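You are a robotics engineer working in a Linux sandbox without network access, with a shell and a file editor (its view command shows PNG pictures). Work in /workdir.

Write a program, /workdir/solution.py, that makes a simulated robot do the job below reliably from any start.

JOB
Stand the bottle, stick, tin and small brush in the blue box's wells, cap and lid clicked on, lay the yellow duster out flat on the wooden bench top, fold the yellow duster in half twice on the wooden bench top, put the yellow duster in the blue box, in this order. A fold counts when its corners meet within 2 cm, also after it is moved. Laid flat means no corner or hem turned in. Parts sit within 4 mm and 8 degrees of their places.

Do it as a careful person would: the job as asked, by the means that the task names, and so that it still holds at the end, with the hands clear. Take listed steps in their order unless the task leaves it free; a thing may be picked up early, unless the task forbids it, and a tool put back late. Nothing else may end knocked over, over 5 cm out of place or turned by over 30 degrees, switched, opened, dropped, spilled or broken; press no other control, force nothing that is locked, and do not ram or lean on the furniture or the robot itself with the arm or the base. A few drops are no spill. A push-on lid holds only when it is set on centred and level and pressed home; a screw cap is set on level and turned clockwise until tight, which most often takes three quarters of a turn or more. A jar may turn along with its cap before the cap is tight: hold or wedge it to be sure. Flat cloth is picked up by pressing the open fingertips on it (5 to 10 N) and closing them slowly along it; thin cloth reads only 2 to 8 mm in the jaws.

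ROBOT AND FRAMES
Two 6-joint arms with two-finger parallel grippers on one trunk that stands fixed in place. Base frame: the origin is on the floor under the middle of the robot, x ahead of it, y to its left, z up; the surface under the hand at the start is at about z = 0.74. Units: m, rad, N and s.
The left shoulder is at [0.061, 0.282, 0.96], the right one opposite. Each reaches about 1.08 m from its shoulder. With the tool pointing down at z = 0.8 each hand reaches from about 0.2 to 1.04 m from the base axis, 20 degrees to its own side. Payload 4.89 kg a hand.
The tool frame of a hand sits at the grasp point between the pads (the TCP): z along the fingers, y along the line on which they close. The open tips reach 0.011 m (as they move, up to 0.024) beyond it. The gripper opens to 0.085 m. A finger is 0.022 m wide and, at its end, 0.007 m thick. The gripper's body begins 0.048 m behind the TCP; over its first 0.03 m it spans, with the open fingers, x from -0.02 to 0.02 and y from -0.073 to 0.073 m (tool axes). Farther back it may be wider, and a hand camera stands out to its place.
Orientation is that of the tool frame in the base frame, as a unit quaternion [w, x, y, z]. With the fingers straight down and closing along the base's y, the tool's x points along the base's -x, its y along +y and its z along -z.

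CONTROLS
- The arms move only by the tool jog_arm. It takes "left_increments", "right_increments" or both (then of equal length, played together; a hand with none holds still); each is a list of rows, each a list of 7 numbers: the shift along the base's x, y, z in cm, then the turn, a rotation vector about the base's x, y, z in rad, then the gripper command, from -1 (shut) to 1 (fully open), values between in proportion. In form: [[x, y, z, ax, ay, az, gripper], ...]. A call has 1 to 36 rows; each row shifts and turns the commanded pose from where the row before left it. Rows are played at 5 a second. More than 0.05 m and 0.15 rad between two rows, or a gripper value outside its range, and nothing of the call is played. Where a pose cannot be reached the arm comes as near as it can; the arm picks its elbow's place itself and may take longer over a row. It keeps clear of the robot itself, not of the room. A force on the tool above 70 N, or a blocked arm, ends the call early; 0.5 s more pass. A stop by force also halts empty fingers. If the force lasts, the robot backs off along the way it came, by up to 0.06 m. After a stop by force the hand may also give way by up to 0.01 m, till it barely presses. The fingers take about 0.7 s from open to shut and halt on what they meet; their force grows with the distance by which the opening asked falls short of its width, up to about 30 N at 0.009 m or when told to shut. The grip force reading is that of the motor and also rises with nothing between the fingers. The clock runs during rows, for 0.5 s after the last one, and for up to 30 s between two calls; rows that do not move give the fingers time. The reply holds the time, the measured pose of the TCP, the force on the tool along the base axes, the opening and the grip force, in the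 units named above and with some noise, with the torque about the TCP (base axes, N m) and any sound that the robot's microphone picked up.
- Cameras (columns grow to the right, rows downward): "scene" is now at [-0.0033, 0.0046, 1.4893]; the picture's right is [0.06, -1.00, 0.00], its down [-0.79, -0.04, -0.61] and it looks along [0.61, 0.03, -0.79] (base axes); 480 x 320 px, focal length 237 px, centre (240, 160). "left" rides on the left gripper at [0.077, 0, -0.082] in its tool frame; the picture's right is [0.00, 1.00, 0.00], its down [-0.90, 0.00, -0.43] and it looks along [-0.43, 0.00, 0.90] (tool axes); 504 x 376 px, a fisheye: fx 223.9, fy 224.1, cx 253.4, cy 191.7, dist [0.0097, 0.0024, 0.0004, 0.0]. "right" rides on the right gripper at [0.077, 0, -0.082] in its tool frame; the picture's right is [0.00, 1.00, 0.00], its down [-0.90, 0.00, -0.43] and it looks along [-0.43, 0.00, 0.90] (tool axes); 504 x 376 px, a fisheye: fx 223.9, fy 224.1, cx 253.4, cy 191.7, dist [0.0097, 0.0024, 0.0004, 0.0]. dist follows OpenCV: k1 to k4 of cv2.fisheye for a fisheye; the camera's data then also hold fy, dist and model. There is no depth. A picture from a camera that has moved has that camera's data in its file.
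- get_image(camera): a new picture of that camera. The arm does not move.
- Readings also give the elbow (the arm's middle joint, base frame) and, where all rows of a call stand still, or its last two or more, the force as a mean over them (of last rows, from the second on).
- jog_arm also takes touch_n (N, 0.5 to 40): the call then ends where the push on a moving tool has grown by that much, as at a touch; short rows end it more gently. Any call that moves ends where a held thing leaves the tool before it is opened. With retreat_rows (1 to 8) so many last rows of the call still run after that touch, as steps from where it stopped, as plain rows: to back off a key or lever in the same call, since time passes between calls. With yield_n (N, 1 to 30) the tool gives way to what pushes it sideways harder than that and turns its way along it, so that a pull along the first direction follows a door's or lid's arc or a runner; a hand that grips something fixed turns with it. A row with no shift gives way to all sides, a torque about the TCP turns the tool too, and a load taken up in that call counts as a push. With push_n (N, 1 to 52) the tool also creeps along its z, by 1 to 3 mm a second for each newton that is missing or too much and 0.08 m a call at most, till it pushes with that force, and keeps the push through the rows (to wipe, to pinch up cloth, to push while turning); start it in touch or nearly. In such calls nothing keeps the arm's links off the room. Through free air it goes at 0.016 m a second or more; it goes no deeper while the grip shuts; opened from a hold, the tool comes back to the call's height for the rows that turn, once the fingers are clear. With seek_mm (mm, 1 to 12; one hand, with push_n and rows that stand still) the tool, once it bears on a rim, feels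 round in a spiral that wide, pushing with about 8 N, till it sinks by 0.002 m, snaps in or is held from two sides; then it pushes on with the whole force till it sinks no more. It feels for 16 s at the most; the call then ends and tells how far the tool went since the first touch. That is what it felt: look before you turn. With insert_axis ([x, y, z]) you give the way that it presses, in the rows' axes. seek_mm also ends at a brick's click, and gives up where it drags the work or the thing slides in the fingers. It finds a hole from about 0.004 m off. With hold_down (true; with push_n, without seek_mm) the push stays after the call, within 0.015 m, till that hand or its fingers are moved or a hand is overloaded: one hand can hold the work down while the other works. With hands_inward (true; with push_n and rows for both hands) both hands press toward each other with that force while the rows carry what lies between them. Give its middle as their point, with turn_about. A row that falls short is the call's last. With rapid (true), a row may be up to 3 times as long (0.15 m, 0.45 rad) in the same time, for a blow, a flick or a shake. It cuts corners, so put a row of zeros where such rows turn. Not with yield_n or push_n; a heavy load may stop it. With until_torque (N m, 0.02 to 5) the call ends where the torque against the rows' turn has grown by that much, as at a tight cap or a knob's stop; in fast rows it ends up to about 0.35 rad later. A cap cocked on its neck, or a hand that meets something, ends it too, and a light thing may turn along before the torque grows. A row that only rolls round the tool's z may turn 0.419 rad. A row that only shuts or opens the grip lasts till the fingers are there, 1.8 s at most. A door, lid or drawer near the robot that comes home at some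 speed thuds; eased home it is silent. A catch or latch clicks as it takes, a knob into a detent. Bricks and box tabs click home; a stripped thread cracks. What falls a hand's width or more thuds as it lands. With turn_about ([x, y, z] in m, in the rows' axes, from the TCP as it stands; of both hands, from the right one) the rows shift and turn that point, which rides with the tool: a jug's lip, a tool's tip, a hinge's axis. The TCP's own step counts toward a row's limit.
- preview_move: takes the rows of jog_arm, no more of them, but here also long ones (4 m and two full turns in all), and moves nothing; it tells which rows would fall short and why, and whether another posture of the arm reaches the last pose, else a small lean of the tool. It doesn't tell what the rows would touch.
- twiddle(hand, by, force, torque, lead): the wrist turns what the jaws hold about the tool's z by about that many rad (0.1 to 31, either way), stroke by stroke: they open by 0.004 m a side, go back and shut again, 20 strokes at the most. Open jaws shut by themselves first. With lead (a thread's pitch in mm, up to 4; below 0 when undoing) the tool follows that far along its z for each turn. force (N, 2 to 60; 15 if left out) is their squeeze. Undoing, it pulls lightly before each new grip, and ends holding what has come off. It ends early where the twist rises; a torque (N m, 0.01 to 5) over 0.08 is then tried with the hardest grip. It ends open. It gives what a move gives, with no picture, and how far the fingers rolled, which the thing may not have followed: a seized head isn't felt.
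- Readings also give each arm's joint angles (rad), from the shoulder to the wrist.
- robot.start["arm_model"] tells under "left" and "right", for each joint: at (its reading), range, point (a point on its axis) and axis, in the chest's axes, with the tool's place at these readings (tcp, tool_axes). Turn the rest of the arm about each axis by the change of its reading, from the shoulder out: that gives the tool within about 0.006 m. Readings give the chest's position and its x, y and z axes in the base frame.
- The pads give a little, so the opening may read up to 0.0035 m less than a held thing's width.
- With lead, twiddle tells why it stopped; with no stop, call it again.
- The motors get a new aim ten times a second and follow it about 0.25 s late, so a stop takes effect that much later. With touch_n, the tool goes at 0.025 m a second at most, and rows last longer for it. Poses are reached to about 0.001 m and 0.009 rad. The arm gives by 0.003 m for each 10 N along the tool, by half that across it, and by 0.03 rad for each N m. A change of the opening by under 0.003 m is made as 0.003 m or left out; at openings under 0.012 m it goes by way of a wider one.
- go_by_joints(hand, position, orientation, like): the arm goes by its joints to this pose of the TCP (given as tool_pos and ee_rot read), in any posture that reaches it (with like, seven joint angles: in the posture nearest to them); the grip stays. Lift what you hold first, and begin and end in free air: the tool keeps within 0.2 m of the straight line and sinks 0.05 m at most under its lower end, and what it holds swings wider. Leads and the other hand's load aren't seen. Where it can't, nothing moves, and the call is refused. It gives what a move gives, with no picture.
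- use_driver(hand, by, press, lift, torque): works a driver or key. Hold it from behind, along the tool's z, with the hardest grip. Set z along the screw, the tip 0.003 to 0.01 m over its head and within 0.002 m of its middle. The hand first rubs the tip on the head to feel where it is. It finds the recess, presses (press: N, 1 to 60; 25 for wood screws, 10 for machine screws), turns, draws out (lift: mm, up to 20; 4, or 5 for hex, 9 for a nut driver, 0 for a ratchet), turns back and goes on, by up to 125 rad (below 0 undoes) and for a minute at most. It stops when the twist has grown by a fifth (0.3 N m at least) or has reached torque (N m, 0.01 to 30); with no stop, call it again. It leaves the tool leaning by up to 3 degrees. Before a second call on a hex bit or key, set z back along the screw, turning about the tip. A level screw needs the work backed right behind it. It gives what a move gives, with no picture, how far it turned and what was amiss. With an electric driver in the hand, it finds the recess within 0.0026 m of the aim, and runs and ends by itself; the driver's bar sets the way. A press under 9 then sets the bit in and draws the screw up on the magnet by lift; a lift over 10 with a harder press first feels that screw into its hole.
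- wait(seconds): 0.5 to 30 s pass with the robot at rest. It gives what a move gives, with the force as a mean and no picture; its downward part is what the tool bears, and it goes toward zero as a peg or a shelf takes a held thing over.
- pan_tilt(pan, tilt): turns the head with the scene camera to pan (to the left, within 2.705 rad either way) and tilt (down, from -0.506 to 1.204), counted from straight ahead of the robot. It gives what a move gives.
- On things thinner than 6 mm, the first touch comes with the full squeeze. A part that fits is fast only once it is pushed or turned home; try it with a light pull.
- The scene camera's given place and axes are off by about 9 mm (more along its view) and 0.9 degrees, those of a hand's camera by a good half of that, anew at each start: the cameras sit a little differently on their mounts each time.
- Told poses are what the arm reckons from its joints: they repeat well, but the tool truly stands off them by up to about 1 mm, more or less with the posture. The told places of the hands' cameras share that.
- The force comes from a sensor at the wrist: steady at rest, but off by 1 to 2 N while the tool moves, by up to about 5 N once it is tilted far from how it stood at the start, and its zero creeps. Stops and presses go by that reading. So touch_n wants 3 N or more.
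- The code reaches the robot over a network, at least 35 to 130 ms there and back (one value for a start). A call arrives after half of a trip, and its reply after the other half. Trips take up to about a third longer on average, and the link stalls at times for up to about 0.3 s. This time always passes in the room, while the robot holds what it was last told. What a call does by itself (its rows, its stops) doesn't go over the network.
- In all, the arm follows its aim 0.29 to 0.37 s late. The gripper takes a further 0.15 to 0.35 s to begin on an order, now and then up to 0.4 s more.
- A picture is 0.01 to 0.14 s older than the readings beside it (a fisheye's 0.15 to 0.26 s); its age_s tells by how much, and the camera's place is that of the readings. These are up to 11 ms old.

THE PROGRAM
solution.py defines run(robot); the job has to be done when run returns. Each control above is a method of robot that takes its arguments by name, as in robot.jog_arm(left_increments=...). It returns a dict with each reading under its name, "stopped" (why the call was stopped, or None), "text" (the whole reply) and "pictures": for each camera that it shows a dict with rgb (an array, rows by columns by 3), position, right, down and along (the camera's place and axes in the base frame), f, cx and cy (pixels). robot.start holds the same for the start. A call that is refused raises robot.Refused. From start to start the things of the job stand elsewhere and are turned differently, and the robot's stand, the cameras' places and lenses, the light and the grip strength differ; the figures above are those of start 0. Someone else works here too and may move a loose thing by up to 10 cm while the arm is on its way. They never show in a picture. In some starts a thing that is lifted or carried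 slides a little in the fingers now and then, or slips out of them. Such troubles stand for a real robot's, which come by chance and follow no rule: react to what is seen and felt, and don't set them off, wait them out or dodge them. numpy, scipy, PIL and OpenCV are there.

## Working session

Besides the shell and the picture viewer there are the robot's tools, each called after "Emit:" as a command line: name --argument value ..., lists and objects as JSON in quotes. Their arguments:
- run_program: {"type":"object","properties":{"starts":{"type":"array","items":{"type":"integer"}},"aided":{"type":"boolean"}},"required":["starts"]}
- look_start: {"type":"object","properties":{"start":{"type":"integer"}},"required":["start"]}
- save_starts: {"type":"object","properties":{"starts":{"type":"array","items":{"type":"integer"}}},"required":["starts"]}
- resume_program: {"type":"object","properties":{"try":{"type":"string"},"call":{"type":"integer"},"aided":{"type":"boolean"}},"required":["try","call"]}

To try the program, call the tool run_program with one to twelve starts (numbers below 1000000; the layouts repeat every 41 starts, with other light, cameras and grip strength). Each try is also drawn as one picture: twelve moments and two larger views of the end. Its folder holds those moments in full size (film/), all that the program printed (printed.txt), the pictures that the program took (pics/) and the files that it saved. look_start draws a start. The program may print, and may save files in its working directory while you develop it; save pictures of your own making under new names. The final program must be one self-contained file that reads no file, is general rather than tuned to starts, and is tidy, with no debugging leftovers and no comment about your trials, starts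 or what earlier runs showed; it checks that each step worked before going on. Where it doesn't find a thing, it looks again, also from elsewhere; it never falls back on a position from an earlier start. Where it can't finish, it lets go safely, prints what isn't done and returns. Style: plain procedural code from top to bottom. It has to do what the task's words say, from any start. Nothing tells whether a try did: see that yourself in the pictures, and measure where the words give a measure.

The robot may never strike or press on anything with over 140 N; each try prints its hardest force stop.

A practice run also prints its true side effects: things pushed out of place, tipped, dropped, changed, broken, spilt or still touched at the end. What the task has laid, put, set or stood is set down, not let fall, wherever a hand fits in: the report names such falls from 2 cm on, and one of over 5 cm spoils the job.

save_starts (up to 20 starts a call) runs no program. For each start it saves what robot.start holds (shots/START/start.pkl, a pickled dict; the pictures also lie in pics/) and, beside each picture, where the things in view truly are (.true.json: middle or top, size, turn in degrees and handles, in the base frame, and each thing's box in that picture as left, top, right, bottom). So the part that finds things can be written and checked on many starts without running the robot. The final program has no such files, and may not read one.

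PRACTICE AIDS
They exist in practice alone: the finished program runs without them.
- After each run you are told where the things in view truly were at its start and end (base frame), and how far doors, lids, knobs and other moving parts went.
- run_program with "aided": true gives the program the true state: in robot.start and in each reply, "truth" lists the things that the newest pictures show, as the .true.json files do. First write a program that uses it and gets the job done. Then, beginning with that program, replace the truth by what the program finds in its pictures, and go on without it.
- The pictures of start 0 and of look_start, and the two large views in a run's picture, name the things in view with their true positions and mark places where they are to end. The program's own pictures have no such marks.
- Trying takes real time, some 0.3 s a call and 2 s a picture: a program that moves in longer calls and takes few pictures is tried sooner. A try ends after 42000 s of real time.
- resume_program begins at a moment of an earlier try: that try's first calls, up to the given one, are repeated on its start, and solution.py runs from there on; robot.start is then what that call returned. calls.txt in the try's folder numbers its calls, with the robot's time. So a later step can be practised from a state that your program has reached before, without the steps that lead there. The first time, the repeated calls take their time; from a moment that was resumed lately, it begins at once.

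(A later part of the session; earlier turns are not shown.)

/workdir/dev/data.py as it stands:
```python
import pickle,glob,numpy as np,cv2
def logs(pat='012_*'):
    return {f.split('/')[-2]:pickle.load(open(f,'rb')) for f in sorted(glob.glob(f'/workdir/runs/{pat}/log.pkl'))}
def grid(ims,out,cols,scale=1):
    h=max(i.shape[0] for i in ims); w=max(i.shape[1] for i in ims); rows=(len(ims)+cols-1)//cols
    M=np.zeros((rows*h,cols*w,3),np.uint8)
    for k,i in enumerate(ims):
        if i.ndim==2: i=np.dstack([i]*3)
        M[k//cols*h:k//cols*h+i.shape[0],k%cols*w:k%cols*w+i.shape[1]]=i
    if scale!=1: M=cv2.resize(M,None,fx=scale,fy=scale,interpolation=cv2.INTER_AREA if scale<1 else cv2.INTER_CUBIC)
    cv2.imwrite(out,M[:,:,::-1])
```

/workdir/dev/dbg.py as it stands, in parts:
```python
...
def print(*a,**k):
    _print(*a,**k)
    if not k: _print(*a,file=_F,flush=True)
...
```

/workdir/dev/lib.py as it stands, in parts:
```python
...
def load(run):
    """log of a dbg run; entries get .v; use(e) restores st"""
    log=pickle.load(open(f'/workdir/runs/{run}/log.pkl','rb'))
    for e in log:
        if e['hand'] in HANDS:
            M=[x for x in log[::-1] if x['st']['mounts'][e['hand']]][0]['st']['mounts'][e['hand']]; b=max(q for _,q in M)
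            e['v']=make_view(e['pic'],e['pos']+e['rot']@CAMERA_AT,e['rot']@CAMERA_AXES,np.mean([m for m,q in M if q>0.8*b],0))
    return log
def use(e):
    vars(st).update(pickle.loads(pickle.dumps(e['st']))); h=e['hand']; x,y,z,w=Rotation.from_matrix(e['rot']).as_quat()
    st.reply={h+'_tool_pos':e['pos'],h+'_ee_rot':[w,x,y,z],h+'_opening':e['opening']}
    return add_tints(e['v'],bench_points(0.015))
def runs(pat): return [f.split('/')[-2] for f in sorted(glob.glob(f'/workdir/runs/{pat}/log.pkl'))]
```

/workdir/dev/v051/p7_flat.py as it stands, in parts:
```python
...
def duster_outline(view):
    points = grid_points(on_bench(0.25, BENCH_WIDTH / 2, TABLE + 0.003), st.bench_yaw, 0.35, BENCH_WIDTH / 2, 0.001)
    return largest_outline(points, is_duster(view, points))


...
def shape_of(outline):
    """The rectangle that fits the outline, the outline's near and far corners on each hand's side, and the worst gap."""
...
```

```bash
cd /workdir/dev; cat lib.py; python3 tab2.py 051; for s in 6 7 19 8; do echo == $s; tail -n 9 ../runs/051_start$s/say.txt | cut -c1-260; done
```

```text
import glob,pickle,sys
for f in sorted(glob.glob('/workdir/dev/p[0-9]*.py')): exec(compile(open(f).read(),f,'exec'))
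from data import logs,grid
np.set_printoptions(suppress=True,linewidth=170,precision=2)
st.mount={c:np.zeros(6) for c in ('left','right','scene')}
def start(s): return pickle.load(open(f'/workdir/shots/{s}/start.pkl','rb'))
def zoom(view,box,k,pts=(),cols=((255,0,0),(0,255,0),(0,255,255))):
    x0,y0,x1,y1=[int(b) for b in box]; im=np.pad(view.rgb,((200,200),(200,200),(0,0)))[y0+200:y1+200,x0+200:x1+200]
    im=np.ascontiguousarray(np.clip(cv2.resize(im,None,fx=k,fy=k,interpolation=cv2.INTER_CUBIC),0,255).astype(np.uint8))
    for P,c in zip(pts,cols):
        for p in P: cv2.circle(im,tuple(np.round(((p-[x0,y0]+0.5)*k-0.5)*16).astype(int).tolist()),14,c,-1,cv2.LINE_AA,4)
    return im
BIAS=np.zeros(6)
def views(log):
    """entries get .v (calibrated view)"""
    M={}
    for h in HANDS:
        es=[e for e in log if e.get('hand')==h and e['opening']>0.084][:2]
        if es: M[h]=np.mean([find_mount(make_view(e['pic'],np.zeros(3),np.eye(3),np.zeros(6)))[0] for e in es],0)+BIAS
    for e in log:
        p=e['pic']
        if e.get('hand') in HANDS: e['v']=make_view(p,e['pos']+e['rot']@CAMERA_AT,e['rot']@CAMERA_AXES,M[e['hand']])
        else: e['v']=make_view(p,np.array(p['position']),np.array([p['right'],p['down'],p['along']]).T,np.zeros(6))
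    return log
def setbench(T):
    b=T['wooden bench top']; st.bench_yaw=a=math.radians(b['yaw'])
    st.bench_corner=np.array(b['top'])-0.75*heading(a)-0.40*heading(a+math.pi/2)
def vlogs():
    import os
    if not os.path.exists('/tmp/vlogs.pkl'): pickle.dump({k:views(l) for k,l in logs().items()},open('/tmp/vlogs.pkl','wb'))
    return pickle.load(open('/tmp/vlogs.pkl','rb'))
TN={'bottle':'cleaner bottle','stick':'filler stick','tin':'wax tin','brush':'seam brush','cap':'bottle cap','lid':'tin lid'}
def bench_pts(cell=0.02): return grid_points(on_bench(0.35,0.39),st.bench_yaw,0.345,0.38,cell)
def load(run):
    """log of a dbg run; entries get .v; use(e) restores st"""
    log=pickle.load(open(f'/workdir/runs/{run}/log.pkl','rb'))
    for e in log:
        if e['hand'] in HANDS:
            M=[x for x in log[::-1] if x['st']['mounts'][e['hand']]][0]['st']['mounts'][e['hand']]; b=max(q for _,q in M)
            e['v']=make_view(e['pic'],e['pos']+e['rot']@CAMERA_AT,e['rot']@CAMERA_AXES,np.mean([m for m,q in M if q>0.8*b],0))
    return log
def use(e):
    vars(st).update(pickle.loads(pickle.dumps(e['st']))); h=e['hand']; x,y,z,w=Rotation.from_matrix(e['rot']).as_quat()
    st.reply={h+'_tool_pos':e['pos'],h+'_ee_rot':[w,x,y,z],h+'_opening':e['opening']}
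    return add_tints(e['v'],bench_points(0.015))
def runs(pat): return [f.split('/')[-2] for f in sorted(glob.glob(f'/workdir/runs/{pat}/log.pkl'))]
6 near-true (-2,16) (-1,-9) seen-true (5,3) (2,0) pre (1,-11)(6,9) F1 (1,-8)(-3,6) se (-6,-4)(6,2) se (-8,-4)(3,2) cl (-7,-5)(5,0) pr (0,-1)(5,2) se (0,-1)(5,0)
7 near-true (-6,3) (-1,-4) seen-true (-2,-1) (-1,-3) pre (11,-4)(5,1) F1 (7,-3)(0,5) se (-4,-9)(6,-2) se (-3,-10)(6,-2) cl (-3,-10)(3,-1) pr (2,-5)(1,-1) se (2,-5)(7,-2)
8 near-true (-4,3) (-3,-4) seen-true (1,-1) (3,-2) pre (12,-5)(10,2) F1 (5,-4)(4,4) se (-5,-6)(3,-5) se (-5,-5)(0,-5) cl (-4,-6)(3,-6) pr (5,-3)(3,-5) se (6,-2)(12,-1)
11 near-true (-4,5) (5,-3) seen-true (-4,2) (3,-2) pre (6,-3)(2,1) F1 (1,0)(-3,2) se (-1,-2)(2,1) se (-1,-2)(2,3) cl (-1,-1)(-1,4) pr (-1,-1)(3,2) se (-1,-1)(4,1)
14 near-true (-2,4) (0,-6) seen-true (4,0) (0,-2) pre (13,-4)(4,4) F1 (8,-3)(1,3) se (-3,-9)(4,0) se (-3,-10)(0,0) cl (-3,-10)(3,-1) pr (-3,-18)(3,-1) se (-3,-18)(12,1)
15 near-true (-2,3) (2,0) seen-true (0,2) (14,-2) pre (10,-2)(17,-2) F1 (6,-2)(9,-5) se (-4,-7)(-3,-10) se (-3,-9)(-4,-10) cl (-4,-7)(-3,-11) pr (4,-4)(-3,-10) se (4,-4)(-1,-7)
16 near-true (4,1) (0,-3) seen-true (4,2) (0,-2) pre (6,0)(2,1) F1 (0,1)(-7,0) se (0,0)(-1,4) se (-1,-1)(-1,4) cl (-1,-1)(-2,3) pr (2,5)(-1,4) se (2,4)(-1,5)
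19 near-true (-4,2) (-8,-6) seen-true (2,3) (-2,10) pre (11,1)(11,15) F1 (7,1)(3,9) se (1,-10)(8,-4) se (1,-11)(4,-4) cl (0,-11)(3,-5) pr (0,-13)(4,-4) se (0,-11)(9,-3)
21 near-true (-2,0) (-3,-8) seen-true (1,1) (-3,-2) pre (7,1)(3,7) F1 (3,3)(-4,4) se (-1,-6)(4,4) se (0,-5)(7,5) cl (-1,-6)(7,0) pr (-3,-15)(6,-1) se (-3,-17)(10,2)
23 near-true (-9,2) (-6,-6) seen-true (-3,2) (1,0) pre (11,1)(11,6) F1 (5,2)(5,7) se (0,-7)(8,-5) se (-14,8)(-5,-20) cl (-15,7)(-5,-17) pr (15,5)(0,-17) se (15,4)(1,-20)
== 6
F2 spread 12 seen 162 158 4
[400 754s p68] see_duster  -14 558 4 | -7 558 0 | -7 559 1 | -19 557 0 open 0.26
[400 754s p68] shape_of sides 159 159 yaw -0.1 gap 4 near -19 559, -20 401, far 141 562, 140 400,
[400 754s p68] hang_over_end near -19 559, -20 401,
[405 768s p69] clamp_edge tips -2 533 5 op 2.8 F [5, 1, 7] / -2 428 8 op 2.8 F [3, -1, 10] -14 556 11 | -5 557 6 | -7 557 7 | -18 555 12 open 0.25
[408 779s p70] pre-slip_off tips 99 217 20 op 2.8 F [2, 1, 1] / 96 111 16 op 2.8 F [0, 0, 0] 94 240 30 | 97 240 23 | 95 240 25 | 90 238 35 open 0.24
[415 793s p71] see_duster  82 241 9 | 83 242 5 | 82 242 5 | 75 239 5 open 0.26
[415 793s p71] shape_of sides 153 160 yaw -2.7 gap 6 near 77 242, 72 85, far 234 237, 221 78,
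BOX spread 9 seen 153 160 6
== 7
F2 spread 12 seen 160 159 5
[408 783s p67] see_duster  -19 562 2 | -15 559 -1 | -12 553 -2 | -11 559 11 open 0.27
[408 783s p67] shape_of sides 159 159 yaw -1.2 gap 6 near -18 563, -20 404, far 142 559, 139 398,
[408 783s p67] hang_over_end near -18 563, -20 404,
[413 796s p68] clamp_edge tips -4 537 4 op 3.9 F [4, 0, 4] / -2 430 6 op 4.8 F [3, 0, 4] -19 561 12 | -16 557 9 | -14 552 8 | -14 560 13 open 0.25
[416 807s p69] pre-slip_off tips 99 219 22 op 3.2 F [1, 0, 1] / 96 112 19 op 3.2 F [2, 2, -1] 91 243 37 | 92 240 34 | 92 235 32 | 94 242 33 open 0.21
[423 821s p70] see_duster  79 245 7 | 70 238 5 | 65 233 5 | 90 244 14 open 0.24
[423 821s p70] shape_of sides 145 157 yaw -5.8 gap 9 near 70 246, 63 92, far 224 232, 205 74,
BOX spread 28 seen 145 157 9
== 19
F2 spread 17 seen 158 162 4
[364 673s p61] see_duster  -19 563 -3 | -10 561 7 | -15 547 -5 | -17 558 -5 open 0.26
[364 673s p61] shape_of sides 158 161 yaw 0.2 gap 5 near -19 563, -20 401, far 139 563, 140 402,
[364 673s p61] hang_over_end near -19 563, -20 401,
[369 684s p62] clamp_edge tips -3 537 5 op 3.6 F [4, 2, 12] / -2 428 7 op 4.4 F [2, -2, 8] -18 561 14 | -10 560 11 | -17 546 10 | -17 556 12 open 0.26
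[372 695s p63] pre-slip_off tips 98 222 19 op 2.7 F [1, 0, 2] / 97 111 19 op 2.7 F [1, 0, 3] 91 246 34 | 94 245 27 | 90 231 32 | 91 242 32 open 0.24
[379 709s p64] see_duster  72 246 5 | 85 247 11 | 70 230 5 | 73 241 5 open 0.26
[379 709s p64] shape_of sides 153 160 yaw -1.2 gap 4 near 71 245, 71 84, far 229 241, 224 82,
BOX spread 24 seen 153 160 4
== 8
F2 spread 12 seen 158 157 13
[404 750s p66] see_duster  -12 556 0 | -9 559 4 | -21 559 2 | -18 557 1 open 0.26
[404 750s p66] shape_of sides 158 157 yaw -1.6 gap 10 near -17 561, -19 411, far 144 559, 136 399,
[404 750s p66] hang_over_end near -17 561, -19 411,
[409 763s p67] clamp_edge tips -3 534 5 op 3.6 F [5, -3, 5] / -2 437 5 op 5.3 F [0, -4, 8] -11 555 8 | -10 561 9 | -20 560 13 | -18 555 12 open 0.25
[412 774s p68] pre-slip_off tips 98 215 21 op 2.6 F [2, -2, -1] / 95 116 20 op 3.3 F [-1, -2, 2] 92 235 28 | 95 240 28 | 88 238 37 | 88 235 36 open 0.24
[419 788s p69] see_duster  76 238 5 | 81 243 8 | 71 243 6 | 70 238 5 open 0.26
[419 788s p69] shape_of sides 155 156 yaw -7.6 gap 9 near 74 244, 57 89, far 230 224, 209 67,
BOX spread 12 seen 155 156 9
```

```bash
cd /workdir/dev; grep -n "F2" ../runs/051_start14/say.txt; sed -n '/F2 spread/,$p' ../runs/051_start14/say.txt | cut -c1-200; echo; grep -h pinch ../runs/051_start*/say.txt | awk '{print $NF}' | sort -n | tr '\n' ' '
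```

```text
59:F2 spread 26 seen 155 157 23
F2 spread 26 seen 155 157 23
duster: the corners of the folded duster do not meet
[394 793s p66] see_duster  39 569 3 | 51 570 9 | 33 553 1 | 36 571 2 open 0.25
[394 793s p66] shape_of sides 155 158 yaw -6.8 gap 22 near 36 572, 29 428, far 192 553, 172 393,
[398 810s p66] pinch left 152 417 2.12 op 0.0027
[403 827s p67] see_duster  116 538 2 | 111 545 9 | 195 602 9 | 192 595 15 open 0.2
[411 854s p67] pinch left 166 620 2.47 op 0.0036
[416 871s p68] see_duster  265 592 3 | 239 569 1 | 4 691 55 | 2 695 52 open 0.37
[424 892s p68] pinch left 189 499 2.02 op 0.0015
[429 909s p69] see_duster  80 610 1 | 84 601 19 | 263 515 15 | 256 509 7 open 0.27
[437 931s p69] pinch left 247 543 2.35 op 0.0077
[442 948s p70] see_duster  201 553 2 | 200 409 15 | 113 600 1 | 2 695 53 open 0.41
[446 958s p70] pinch right 193 518 1.31 op 0.0044
[449 964s p71] lift_and_stretch 0.232 135 332 268 | 193 263 196 | 112 368 147 | -53 477 298 open 0.27
[456 977s p72] see_duster  326 558 1 | 355 414 7 | 190 451 1 | 150 670 50 open 0.29
[460 987s p72] pinch right 217 479 1.68 op 0.0015
[463 992s p73] lift_and_stretch 0.199 364 458 149 | 282 426 127 | 333 560 112 | 328 647 332 open 0.17
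[468 998s p75] share_behind 0.2464
[475 1012s p76] see_duster  226 451 1 | 152 441 0 | 242 579 9 | 56 673 7 open 0.44
[475 1012s p76] shape_of sides 197 218 yaw -15.1 gap 57 near 30 657, 49 440, far 242 579, 185 395,
[479 1024s p76] pinch left 127 380 1.74 op 0.0015
[484 1042s p77] see_duster  116 625 5 | 142 630 0 | 231 424 1 | 251 487 8 open 0.3
[492 1068s p77] pinch left 217 456 2.1 op 0.0015
[497 1085s p78] see_duster  198 545 1 | 205 501 33 | 6 706 44 | 59 540 1 open 0.22
[505 1112s p78] pinch left 198 537 2.5 op 0.0024
[510 1130s p79] see_duster  62 670 1 | 215 660 10 | 134 431 11 | 145 547 25 open 0.31
time cap

0.0 0.0 0.0015 0.0015 0.0015 0.0015 0.0015 0.0016 0.0016 0.0016 0.0016 0.0017 0.0018 0.002 0.002 0.002 0.002 0.002 0.002 0.002 0.002 0.002 0.002 0.002 0.002 0.002 0.002 0.0021 0.0021 0.0021 0.0021 0.0021 0.0021 0.0021 0.0021 0.0021 0.0021 0.0021 0.0021 0.0021 0.0022 0.0022 0.0022 0.0022 0.0022 0.0023 0.0023 0.0023 0.0023 0.0024 0.0024 0.0024 0.0024 0.0024 0.0024 0.0024 0.0024 0.0025 0.0025 0.0026 0.0027 0.0028 0.0029 0.0032 0.0032 0.0032 0.0033 0.0036 0.0036 0.0036 0.0036 0.0036 0.0039 0.0039 0.0041 0.0044 0.0044 0.0044 0.0045 0.005 0.0051 0.0052 0.0053 0.0053 0.0053 0.0057 0.0057 0.006 0.006 0.006 0.006 0.0063 0.0077 0.0089 0.0095 
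```

```bash
cd /workdir/dev; for s in 6 7 8 11 14 15 16 19 21 23; do echo "$s: $(grep -E '^(F1|F2|BOX|duster)' ../runs/051_start$s/say.txt | tr '\n' ';' | cut -c1-250)"; done; sed -n '/^F1/,/^F2/p' ../runs/051_start23/say.txt | cut -c1-200
cat > /tmp/t.py <<'E'
from lib import *
for r in runs('051*'):
    log=load(r); out=[]
    for e in log:
        if 'find_duster' in e['tag']:
            try: s=shape_of(duster_outline(use(e))); out.append('%.3f/%.2f'%(s.area,s.area/np.prod(s.sides)))
            except Trouble: pass
    print(r,*out)
E
PYTHONPATH=. python3 /tmp/t.py
```

```text
6: F1 pairs 8 9 seen 155 314 6;F2 spread 12 seen 162 158 4;BOX spread 9 seen 153 160 6;
7: F1 pairs 8 9 seen 154 313 5;F2 spread 12 seen 160 159 5;BOX spread 28 seen 145 157 9;
8: F1 pairs 5 6 seen 155 315 5;F2 spread 12 seen 158 157 13;BOX spread 12 seen 155 156 9;
11: F1 pairs 1 3 seen 155 316 5;F2 spread 11 seen 162 160 3;BOX spread 6 seen 149 161 7;
14: F1 pairs 8 9 seen 156 315 6;F2 spread 26 seen 155 157 23;duster: the corners of the folded duster do not meet;
15: F1 pairs 7 10 seen 156 313 7;F2 spread 9 seen 156 159 8;BOX spread 10 seen 147 156 5;
16: duster: the hands do not hold two neighbouring corners;F1 pairs 1 7 seen 157 317 6;F2 spread 7 seen 163 159 4;BOX spread 8 seen 149 158 7;
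19: F1 pairs 7 12 seen 157 316 7;F2 spread 17 seen 158 162 4;BOX spread 24 seen 153 160 4;
21: F1 pairs 5 6 seen 155 314 6;F2 spread 25 seen 156 158 16;BOX spread 26 seen 155 157 14;
23: F1 pairs 6 9 seen 156 313 7;F2 spread 28 seen 159 163 7;BOX spread 141 seen 159 164 11;
F1 pairs 6 9 seen 156 313 7
[300 596s p46] see_duster  327 550 6 | 23 557 1 | 31 552 3 | 327 543 7 open 0.49
[300 596s p46] shape_of sides 311 155 yaw -1.1 gap 9 near 23 555, 18 401, far 327 551, 332 395,
[308 610s p47] see_duster  293 552 5 | -14 559 -10 | -19 539 -9 | 279 560 4 open 0.51
[308 610s p47] shape_of sides 309 155 yaw -0.6 gap 9 near -14 557, -20 404, far 292 559, 292 402,
[308 610s p47] hang_over_end near -14 557, -20 404,
[313 624s p48] clamp_edge tips -3 530 5 op 2.3 F [2, 2, 8] / -2 432 9 op 2.3 F [2, -3, 11] 291 547 5 | -18 556 10 | -23 539 15 | 276 554 4 open 0.5
[317 636s p49] see_corner left 38 543 37 537 1 | 79 557 47 | 79 541 56 | 50 541 1 open 0.28
[319 637s p50] see_corner right 49 387 37 537 1 | 79 557 47 | 79 541 55 | 50 541 1 open 0.28
[322 640s p51] see_corner left 38 542 37 537 1 | 55 543 34 | 55 526 41 | 50 541 1 open 0.27
[324 641s p52] see_corner right 49 388 37 537 1 | 55 543 34 | 55 526 41 | 50 541 1 open 0.27
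[326 643s p53] pre-slip_off tips 53 516 16 op 2.0 F [-1, 0, 2] / 71 415 16 op 2.0 F [1, 1, 0] 34 536 1 | 39 542 25 | 39 525 32 | 49 541 1 open 0.25
[333 659s p54] see_duster  33 538 1 | 27 542 1 | 28 522 2 | 48 542 1 open 0.26
[333 659s p54] shape_of sides 159 163 yaw 3.7 gap 7 near 24 542, 39 382, far 185 553, 196 387,
F2 spread 28 seen 159 163 7Traceback (most recent call last):
  File "/tmp/t.py", line 1, in <module>
    from lib import *
  File "/workdir/dev/lib.py", line 2, in <module>
    for f in sorted(glob.glob('/workdir/dev/p[0-9]*.py')): exec(compile(open(f).read(),f,'exec'))
                                                           ~~~~^^^^^^^^^^^^^^^^^^^^^^^^^^^^^^^^^^
  File "/workdir/dev/p0_head.py", line 5, in <module>
    import cv2
ModuleNotFoundError: No module named 'cv2'
```

```bash
cd /workdir/dev; cp /tmp/t.py t26.py; python3 t26.py; cat smoke.py | head -60
```

```text
051_start11
051_start12
051_start14
051_start15
051_start16
051_start17
051_start19
051_start21
051_start23
051_start6
051_start7
051_start8
# kinematic mock: runs solution.py (with wrappers) on a saved start; parts skipped, duster outlines faked by stage
import sys,os,pickle,glob,json,math,inspect,numpy as np
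from scipy.spatial.transform import Rotation as R
os.makedirs('/tmp/smoke',exist_ok=True); os.chdir('/tmp/smoke')
src=open('/workdir/solution.py').read()
for s in [int(a) for a in sys.argv[1:]] or [0]:
    G={'__name__':'sol'}; exec(compile(src,'solution.py','exec'),G); st=G['st']
    start=pickle.load(open(f'/workdir/shots/{s}/start.pkl','rb'))
    j=json.load(open(glob.glob(f'/workdir/shots/{s}/**/*scene*.true.json',recursive=True)[0])); j=j if isinstance(j,list) else j.get('things',j)
    T={t['name']:t for t in j}
    class Robot:
        Refused=RuntimeError
        def __init__(me): me.start=dict(start,truth=j); me.r=dict(me.start); me.r['text']=''; me.r['stopped']=None
        def jog_arm(me,**k):
            r=dict(me.r); n=0
            for h in('left','right'):
                rows=k.get(h+'_increments')
                if not rows: continue
                assert 0<len(rows)<=36 and (not n or n==len(rows)); n=len(rows)
                p=np.array(r[h+'_tool_pos'],float); w,x,y,z=r[h+'_ee_rot']; q=R.from_quat([x,y,z,w]); lim=3 if k.get('rapid') else 1
                for row in rows:
                    assert len(row)==7 and np.linalg.norm(row[:3])<=5*lim and np.linalg.norm(row[3:6])<=.15*lim and -1<=row[6]<=1,row
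                    if 'touch_n' in k and row is not rows[0] and (abs(row[2])<1e-6 or p[2]<0.765): continue
                    p=p+np.array(row[:3])/100; q=R.from_rotvec(row[3:6])*q
                x,y,z,w=q.as_quat(); r[h+'_tool_pos']=p; r[h+'_ee_rot']=[w,x,y,z]; r[h+'_opening']=max(.002,(row[6]+1)/2*.085)
            r['time_s']+=.5+n/5; me.r=r; return r
        def wait(me,seconds): return me.r
        def preview_move(me,**k): return dict(text='')
        def get_image(me,camera): return dict(pictures={camera:start['pictures'][camera]},truth=j)
    def first_look():
        b=T['wooden bench top']; a=st.bench_yaw=math.radians(b['yaw']); H=G['heading']
        st.bench_corner=np.array(b['top'])-0.75*H(a)-0.40*H(a+math.pi/2); st.box=G['on_bench'](0.185,0.165); st.box_yaw=a
    def poly(*P):
        P=np.array(P,float); return np.concatenate([np.linspace(a,b,int(np.linalg.norm(b-a)/.001),endpoint=False) for a,b in zip(P,np.roll(P,-1,0))])
    rect=lambda u0,u1,v0,v1: poly((u0,v0),(u1,v0),(u1,v1),(u0,v1))
    seen=[0]
    def outline(view,*a):
        f=[x.function for x in inspect.stack(0)]; L=G['LANE']; k=sum(n in globals().setdefault('done',[]) for n in ())
        fr={x.function:x.frame for x in inspect.stack(0)}
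        if 'trail_from_corner' in f: return poly((.02,.67),(.2,.43),(.32,.41),(.29,.52))
        if 'take_two_corners' in f: return poly((.13,.69),(.09,.40),(.37,.42))
        if 'lay_sheet' in f: return rect(-.03,.24,L-.15,L+.15)
        if 'hang_over_end' in f: s=fr['hang_over_end'].f_locals; w=s['shape'].sides[1]/2; return rect(-.014,s['length']-.016,s['lane']-w,s['lane']+w)
        if 'quarter_turn' in f: s=fr['quarter_turn'].f_locals; w=s['shape'].sides[0]/2; return rect(.03,.03+0.31,s['lane']-w,s['lane']+w)
        if 'fold' in f and 'lay_out' not in f: s=fr['fold'].f_locals; w=s['width']/2; return rect(.035,.19,s['lane']-w,s['lane']+w)
        if 'put_in_box' in f: return rect(.07,.22,.09,.24)
        seen[0]+=1
        return [poly((.07,.4),(.19,.31),(.19,.53),(.07,.52)),poly((.03,.38),(.31,.38),(.3,.6),(.25,.66),(.03,.66)),rect(-.01,.25,L-.152,L+.152),rect(.015,.32,L-.152,L+.152)][min(seen[0]-1,3)]
    G.update(first_look=first_look,pack_part=lambda n:st.done.append(n),duster_outline=outline,look=lambda h:None)
    G['survey']=lambda:None; G['see_corner']=lambda h,n:n; G['share_behind']=lambda:1
    def pose(h,p,y,l=np.zeros(2),f=G['pose']):
        r=f(h,p,y,l)
        if np.abs(r[2]-l).max()>1e-6 and 'edge_paths' in [x.function for x in inspect.stack(0)]: print('  lean added',h,np.round([*G['bench_uv'](p),p[2]-.74],3),np.round(np.linalg.norm(r[2]-l),2))
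        return r
    G['pose']=pose
    r=Robot(); G['run'](r); print(s,'ok, time',round(r.r['time_s']))
```

```bash
cd /workdir/dev; sed -i "s/if 'find_duster' in e\['tag'\]:/if 'see_duster' in e['tag'] and e['hand']=='left':/" t26.py; python3 t26.py | cut -c1-170
```

```text
051_start11 0.024/1.00 0.062/0.99 0.081/1.02 0.077/1.00 0.098/1.00 0.096/1.00 0.049/1.00 0.049/1.00 0.049/1.00 0.026/1.00 0.026/1.00 0.024/1.00
051_start12 0.024/0.92 0.041/0.91 0.021/0.84 0.028/0.89 0.067/0.98 0.083/0.99 0.076/0.99 0.095/1.00 0.076/1.00 0.096/0.99 0.047/0.97
051_start14 0.024/1.01 0.034/0.83 0.068/0.99 0.092/1.00 0.077/1.00 0.096/1.00 0.095/1.00 0.049/1.00 0.048/1.00 0.048/1.00 0.024/0.97 0.024/0.97 0.042/0.98
051_start15 0.024/1.00 0.063/0.97 0.087/0.98 0.076/1.00 0.096/1.00 0.095/1.00 0.049/1.00 0.048/1.00 0.049/1.00 0.025/1.00 0.024/0.99 0.023/1.00
051_start16 0.024/1.01 0.035/0.79 0.078/0.98 0.088/0.97 0.069/0.99 0.097/1.00 0.096/1.00 0.050/1.00 0.049/1.00 0.048/1.00 0.026/1.00 0.026/1.00 0.024/1.00
051_start17
051_start19 0.024/1.00 0.068/1.01 0.082/1.01 0.077/1.00 0.097/1.00 0.096/1.00 0.095/1.00 0.049/1.00 0.049/1.00 0.049/1.00 0.026/1.00 0.025/1.00 0.025/1.00
051_start21 0.025/1.01 0.075/1.00 0.095/1.00 0.094/1.00 0.049/1.00 0.048/1.00 0.048/1.00 0.024/0.98 0.024/0.99 0.024/0.99
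051_start23 0.024/1.01 0.076/1.00 0.095/1.00 0.092/1.00 0.049/1.00 0.048/1.00 0.048/1.00 0.026/1.00 0.025/0.99 0.026/0.99
051_start6 0.022/0.96 0.030/0.74 0.075/1.00 0.095/1.00 0.093/1.00 0.049/1.00 0.048/1.00 0.048/1.00 0.026/1.00 0.025/1.00 0.024/1.00
051_start7 0.022/0.95 0.050/0.97 0.068/0.91 0.076/1.00 0.096/1.00 0.094/1.00 0.048/1.00 0.048/1.00 0.048/1.00 0.025/1.00 0.025/1.00 0.023/1.01
051_start8 0.021/0.96 0.059/0.99 0.077/1.00 0.078/1.00 0.097/1.00 0.095/1.00 0.049/1.00 0.048/1.00 0.049/1.00 0.024/0.98 0.025/0.99 0.024/1.00
```

```bash
cd /workdir/dev; for s in 6 7 8 11 12 14 15 16 19 21 23; do echo "$s: $(grep -m1 shape_of ../runs/051_start$s/say.txt | cut -d' ' -f4-) | $(grep -E 'pinch' ../runs/051_start$s/say.txt | awk '{printf "%s ", substr($5,1,1)}')"; done; cat ed.py
```

```text
6: shape_of sides 118 190 yaw 35.0 gap 30 near 79 503, 188 370, far 176 565, 248 419, | l l l r r l r r 
7: shape_of sides 116 203 yaw 19.2 gap 30 near 79 547, 167 370, far 196 567, 237 400, | l l l l r r l r 
8: shape_of sides 121 184 yaw 44.2 gap 27 near 73 490, 203 359, far 155 542, 268 443, | l l l r r l r 
11: shape_of sides 118 206 yaw 11.8 gap 29 near 74 510, 124 337, far 190 529, 210 342, | l r r l r 
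12: shape_of sides 157 167 yaw 10.7 gap 45 near 80 515, 117 372, far 191 531, 253 390, | l l l r r l l r r l r r l r l r l r l r 
14: shape_of sides 117 206 yaw 11.4 gap 29 near 75 509, 127 334, far 190 528, 210 342, | l r r l r r l r l l l l r r l l l 
15: shape_of sides 117 206 yaw 11.6 gap 29 near 75 511, 129 336, far 189 530, 209 344, | l r r l r 
16: shape_of sides 117 206 yaw 11.5 gap 29 near 77 510, 129 335, far 192 529, 211 342, | l l r r r l r r l r 
19: shape_of sides 117 206 yaw 11.3 gap 29 near 75 511, 128 336, far 190 530, 208 341, | l l r r l r 
21: shape_of sides 117 208 yaw 11.8 gap 31 near 75 508, 131 334, far 190 528, 214 335, | l l r r 
23: shape_of sides 117 206 yaw 10.8 gap 29 near 80 514, 112 340, far 195 531, 212 342, | l l l r r 
def sub(f,a,b,n=1):
    s=open(f).read(); assert s.count(a)>=1,(f,a); open(f,'w').write(s.replace(a,b) if n==0 else s.replace(a,b,n))
def between(f,a,b,new):
    s=open(f).read(); i=s.index(a); j=len(s) if b is None else s.index(b,i); open(f,'w').write(s[:i]+new+s[j:])
```

```bash
cd /workdir/runs; ls 051_start17; cat 051_start17/printed.txt | head -30; grep -il "moved" */*.txt | head; cd ../dev; cat > t27.py <<'E'
from lib import *
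import os
for r in runs('04[6-8]*')+runs('051*')+runs('04[0-5]*'):
    log=pickle.load(open(f'/workdir/runs/{r}/log.pkl','rb'))
    out=[]
    if not log or 'truth' not in log[0]: continue
    for name in ('blue box','yellow duster'):
        P=[(i,np.array(e['truth'][k].get('centre',e['truth'][k].get('top')))) for i,e in enumerate(log) for k in e['truth'] if name in k or (name=='blue box' and k=='care box')]
        if name=='yellow duster': P=[(i,p) for i,p in P if len(log[i]['st']['done'])<4]
        if P:
            d=[np.linalg.norm(p-P[0][1]) for _,p in P]
            if max(d)>0.01: out.append('%s %.0f at %d'%(name,1000*max(d),P[int(np.argmax(np.array(d)>0.01))][0]))
    if out: print(r,out)
print(list(log[-1]['truth']))
E
python3 t27.py
```

```text
calls.txt
film
film.png
log.pkl
pics
printed.txt
say.txt
solution.py
  [128] STOP stopped in row 7 (left hand): the held thing left the tool; the commanded pose is now the 
cap: it slipped out of the fingers
cap: the part is not in the left hand
cap: the part is not in the left hand
cap: the part is not in the left hand
cap: the part is not in the left hand
  [270] STOP stopped in row 30 (left hand): it sank and bears again, or is held from two sides; the com
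cap: the part is not in the left hand
cap: the cap did not go in
cap: the part is not in the left hand
cap: the part is not in the left hand
Not done: the cap is not in the box
039_start0/printed.txt
039_start1/printed.txt
039_start13/printed.txt
039_start9/printed.txt
040_start2/printed.txt
040_start20/printed.txt
040_start22/printed.txt
040_start25/printed.txt
040_start26/printed.txt
040_start32/printed.txtTraceback (most recent call last):
  File "/workdir/dev/t27.py", line 14, in <module>
    print(list(log[-1]['truth']))
               ~~~^^^^
IndexError: list index out of range
```

```bash
cd /workdir/dev; python3 - <<'E'
import pickle,glob,numpy as np
log=pickle.load(open('/workdir/runs/051_start6/log.pkl','rb')); print(list(log[-1]['truth']))
for f in sorted(glob.glob('/workdir/runs/0[45]*/log.pkl')):
    log=pickle.load(open(f,'rb'))
    if not log or 'st' not in log[0] or 'done' not in log[0]['st']: continue
    out=[]
    for k in log[-1]['truth']:
        if k=='wooden bench top': continue
        P=[(i,np.array(e['truth'][k].get('centre',e['truth'][k].get('top')))) for i,e in enumerate(log) if k in e['truth']]
        for (i,a),(j,b) in zip(P,P[1:]):
            d=np.linalg.norm((a-b)[:2]); short={'cleaner bottle':'bottle','filler stick':'stick','wax tin':'tin','seam brush':'brush','bottle cap':'cap','tin lid':'lid'}.get(k)
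            done=log[j]['st']['done']
            if k=='yellow duster' and len(done)>=4: continue
            if d>0.02 and abs(a[2]-b[2])<0.003 and (not short or (short not in done and b[2]<0.80)): out.append('%s %.0f@%d(%d done)'%(k,1000*d,j,len(done)))
    if out: print(f.split('/')[-2],out[:4])
E
```

```text
['cleaner bottle', 'filler stick', 'wax tin', 'seam brush', 'bottle cap', 'tin lid', 'yellow duster', 'wooden bench top', 'blue box', 'green tray', 'care kit box']
040_start26 ['seam brush 59@16(3 done)']
044_start3 ['seam brush 70@17(3 done)']
044_start39 ['seam brush 54@27(3 done)']
046_start1 ['tin lid 74@25(5 done)']
046_start2 ['seam brush 96@16(3 done)']
047_start18 ['seam brush 56@17(3 done)']
047_start3 ['bottle cap 87@21(4 done)']
047_start40 ['wax tin 69@12(2 done)']
048_start0 ['cleaner bottle 48@4(0 done)']
048_start2 ['seam brush 30@22(3 done)', 'seam brush 75@25(3 done)']
048_start26 ['seam brush 29@16(3 done)']
048_start3 ['cleaner bottle 43@4(0 done)']
048_start32 ['cleaner bottle 41@4(0 done)']
048_start40 ['seam brush 27@16(3 done)']
051_start12 ['seam brush 66@16(3 done)']
051_start15 ['seam brush 50@17(3 done)']
051_start16 ['tin lid 75@25(5 done)']
```

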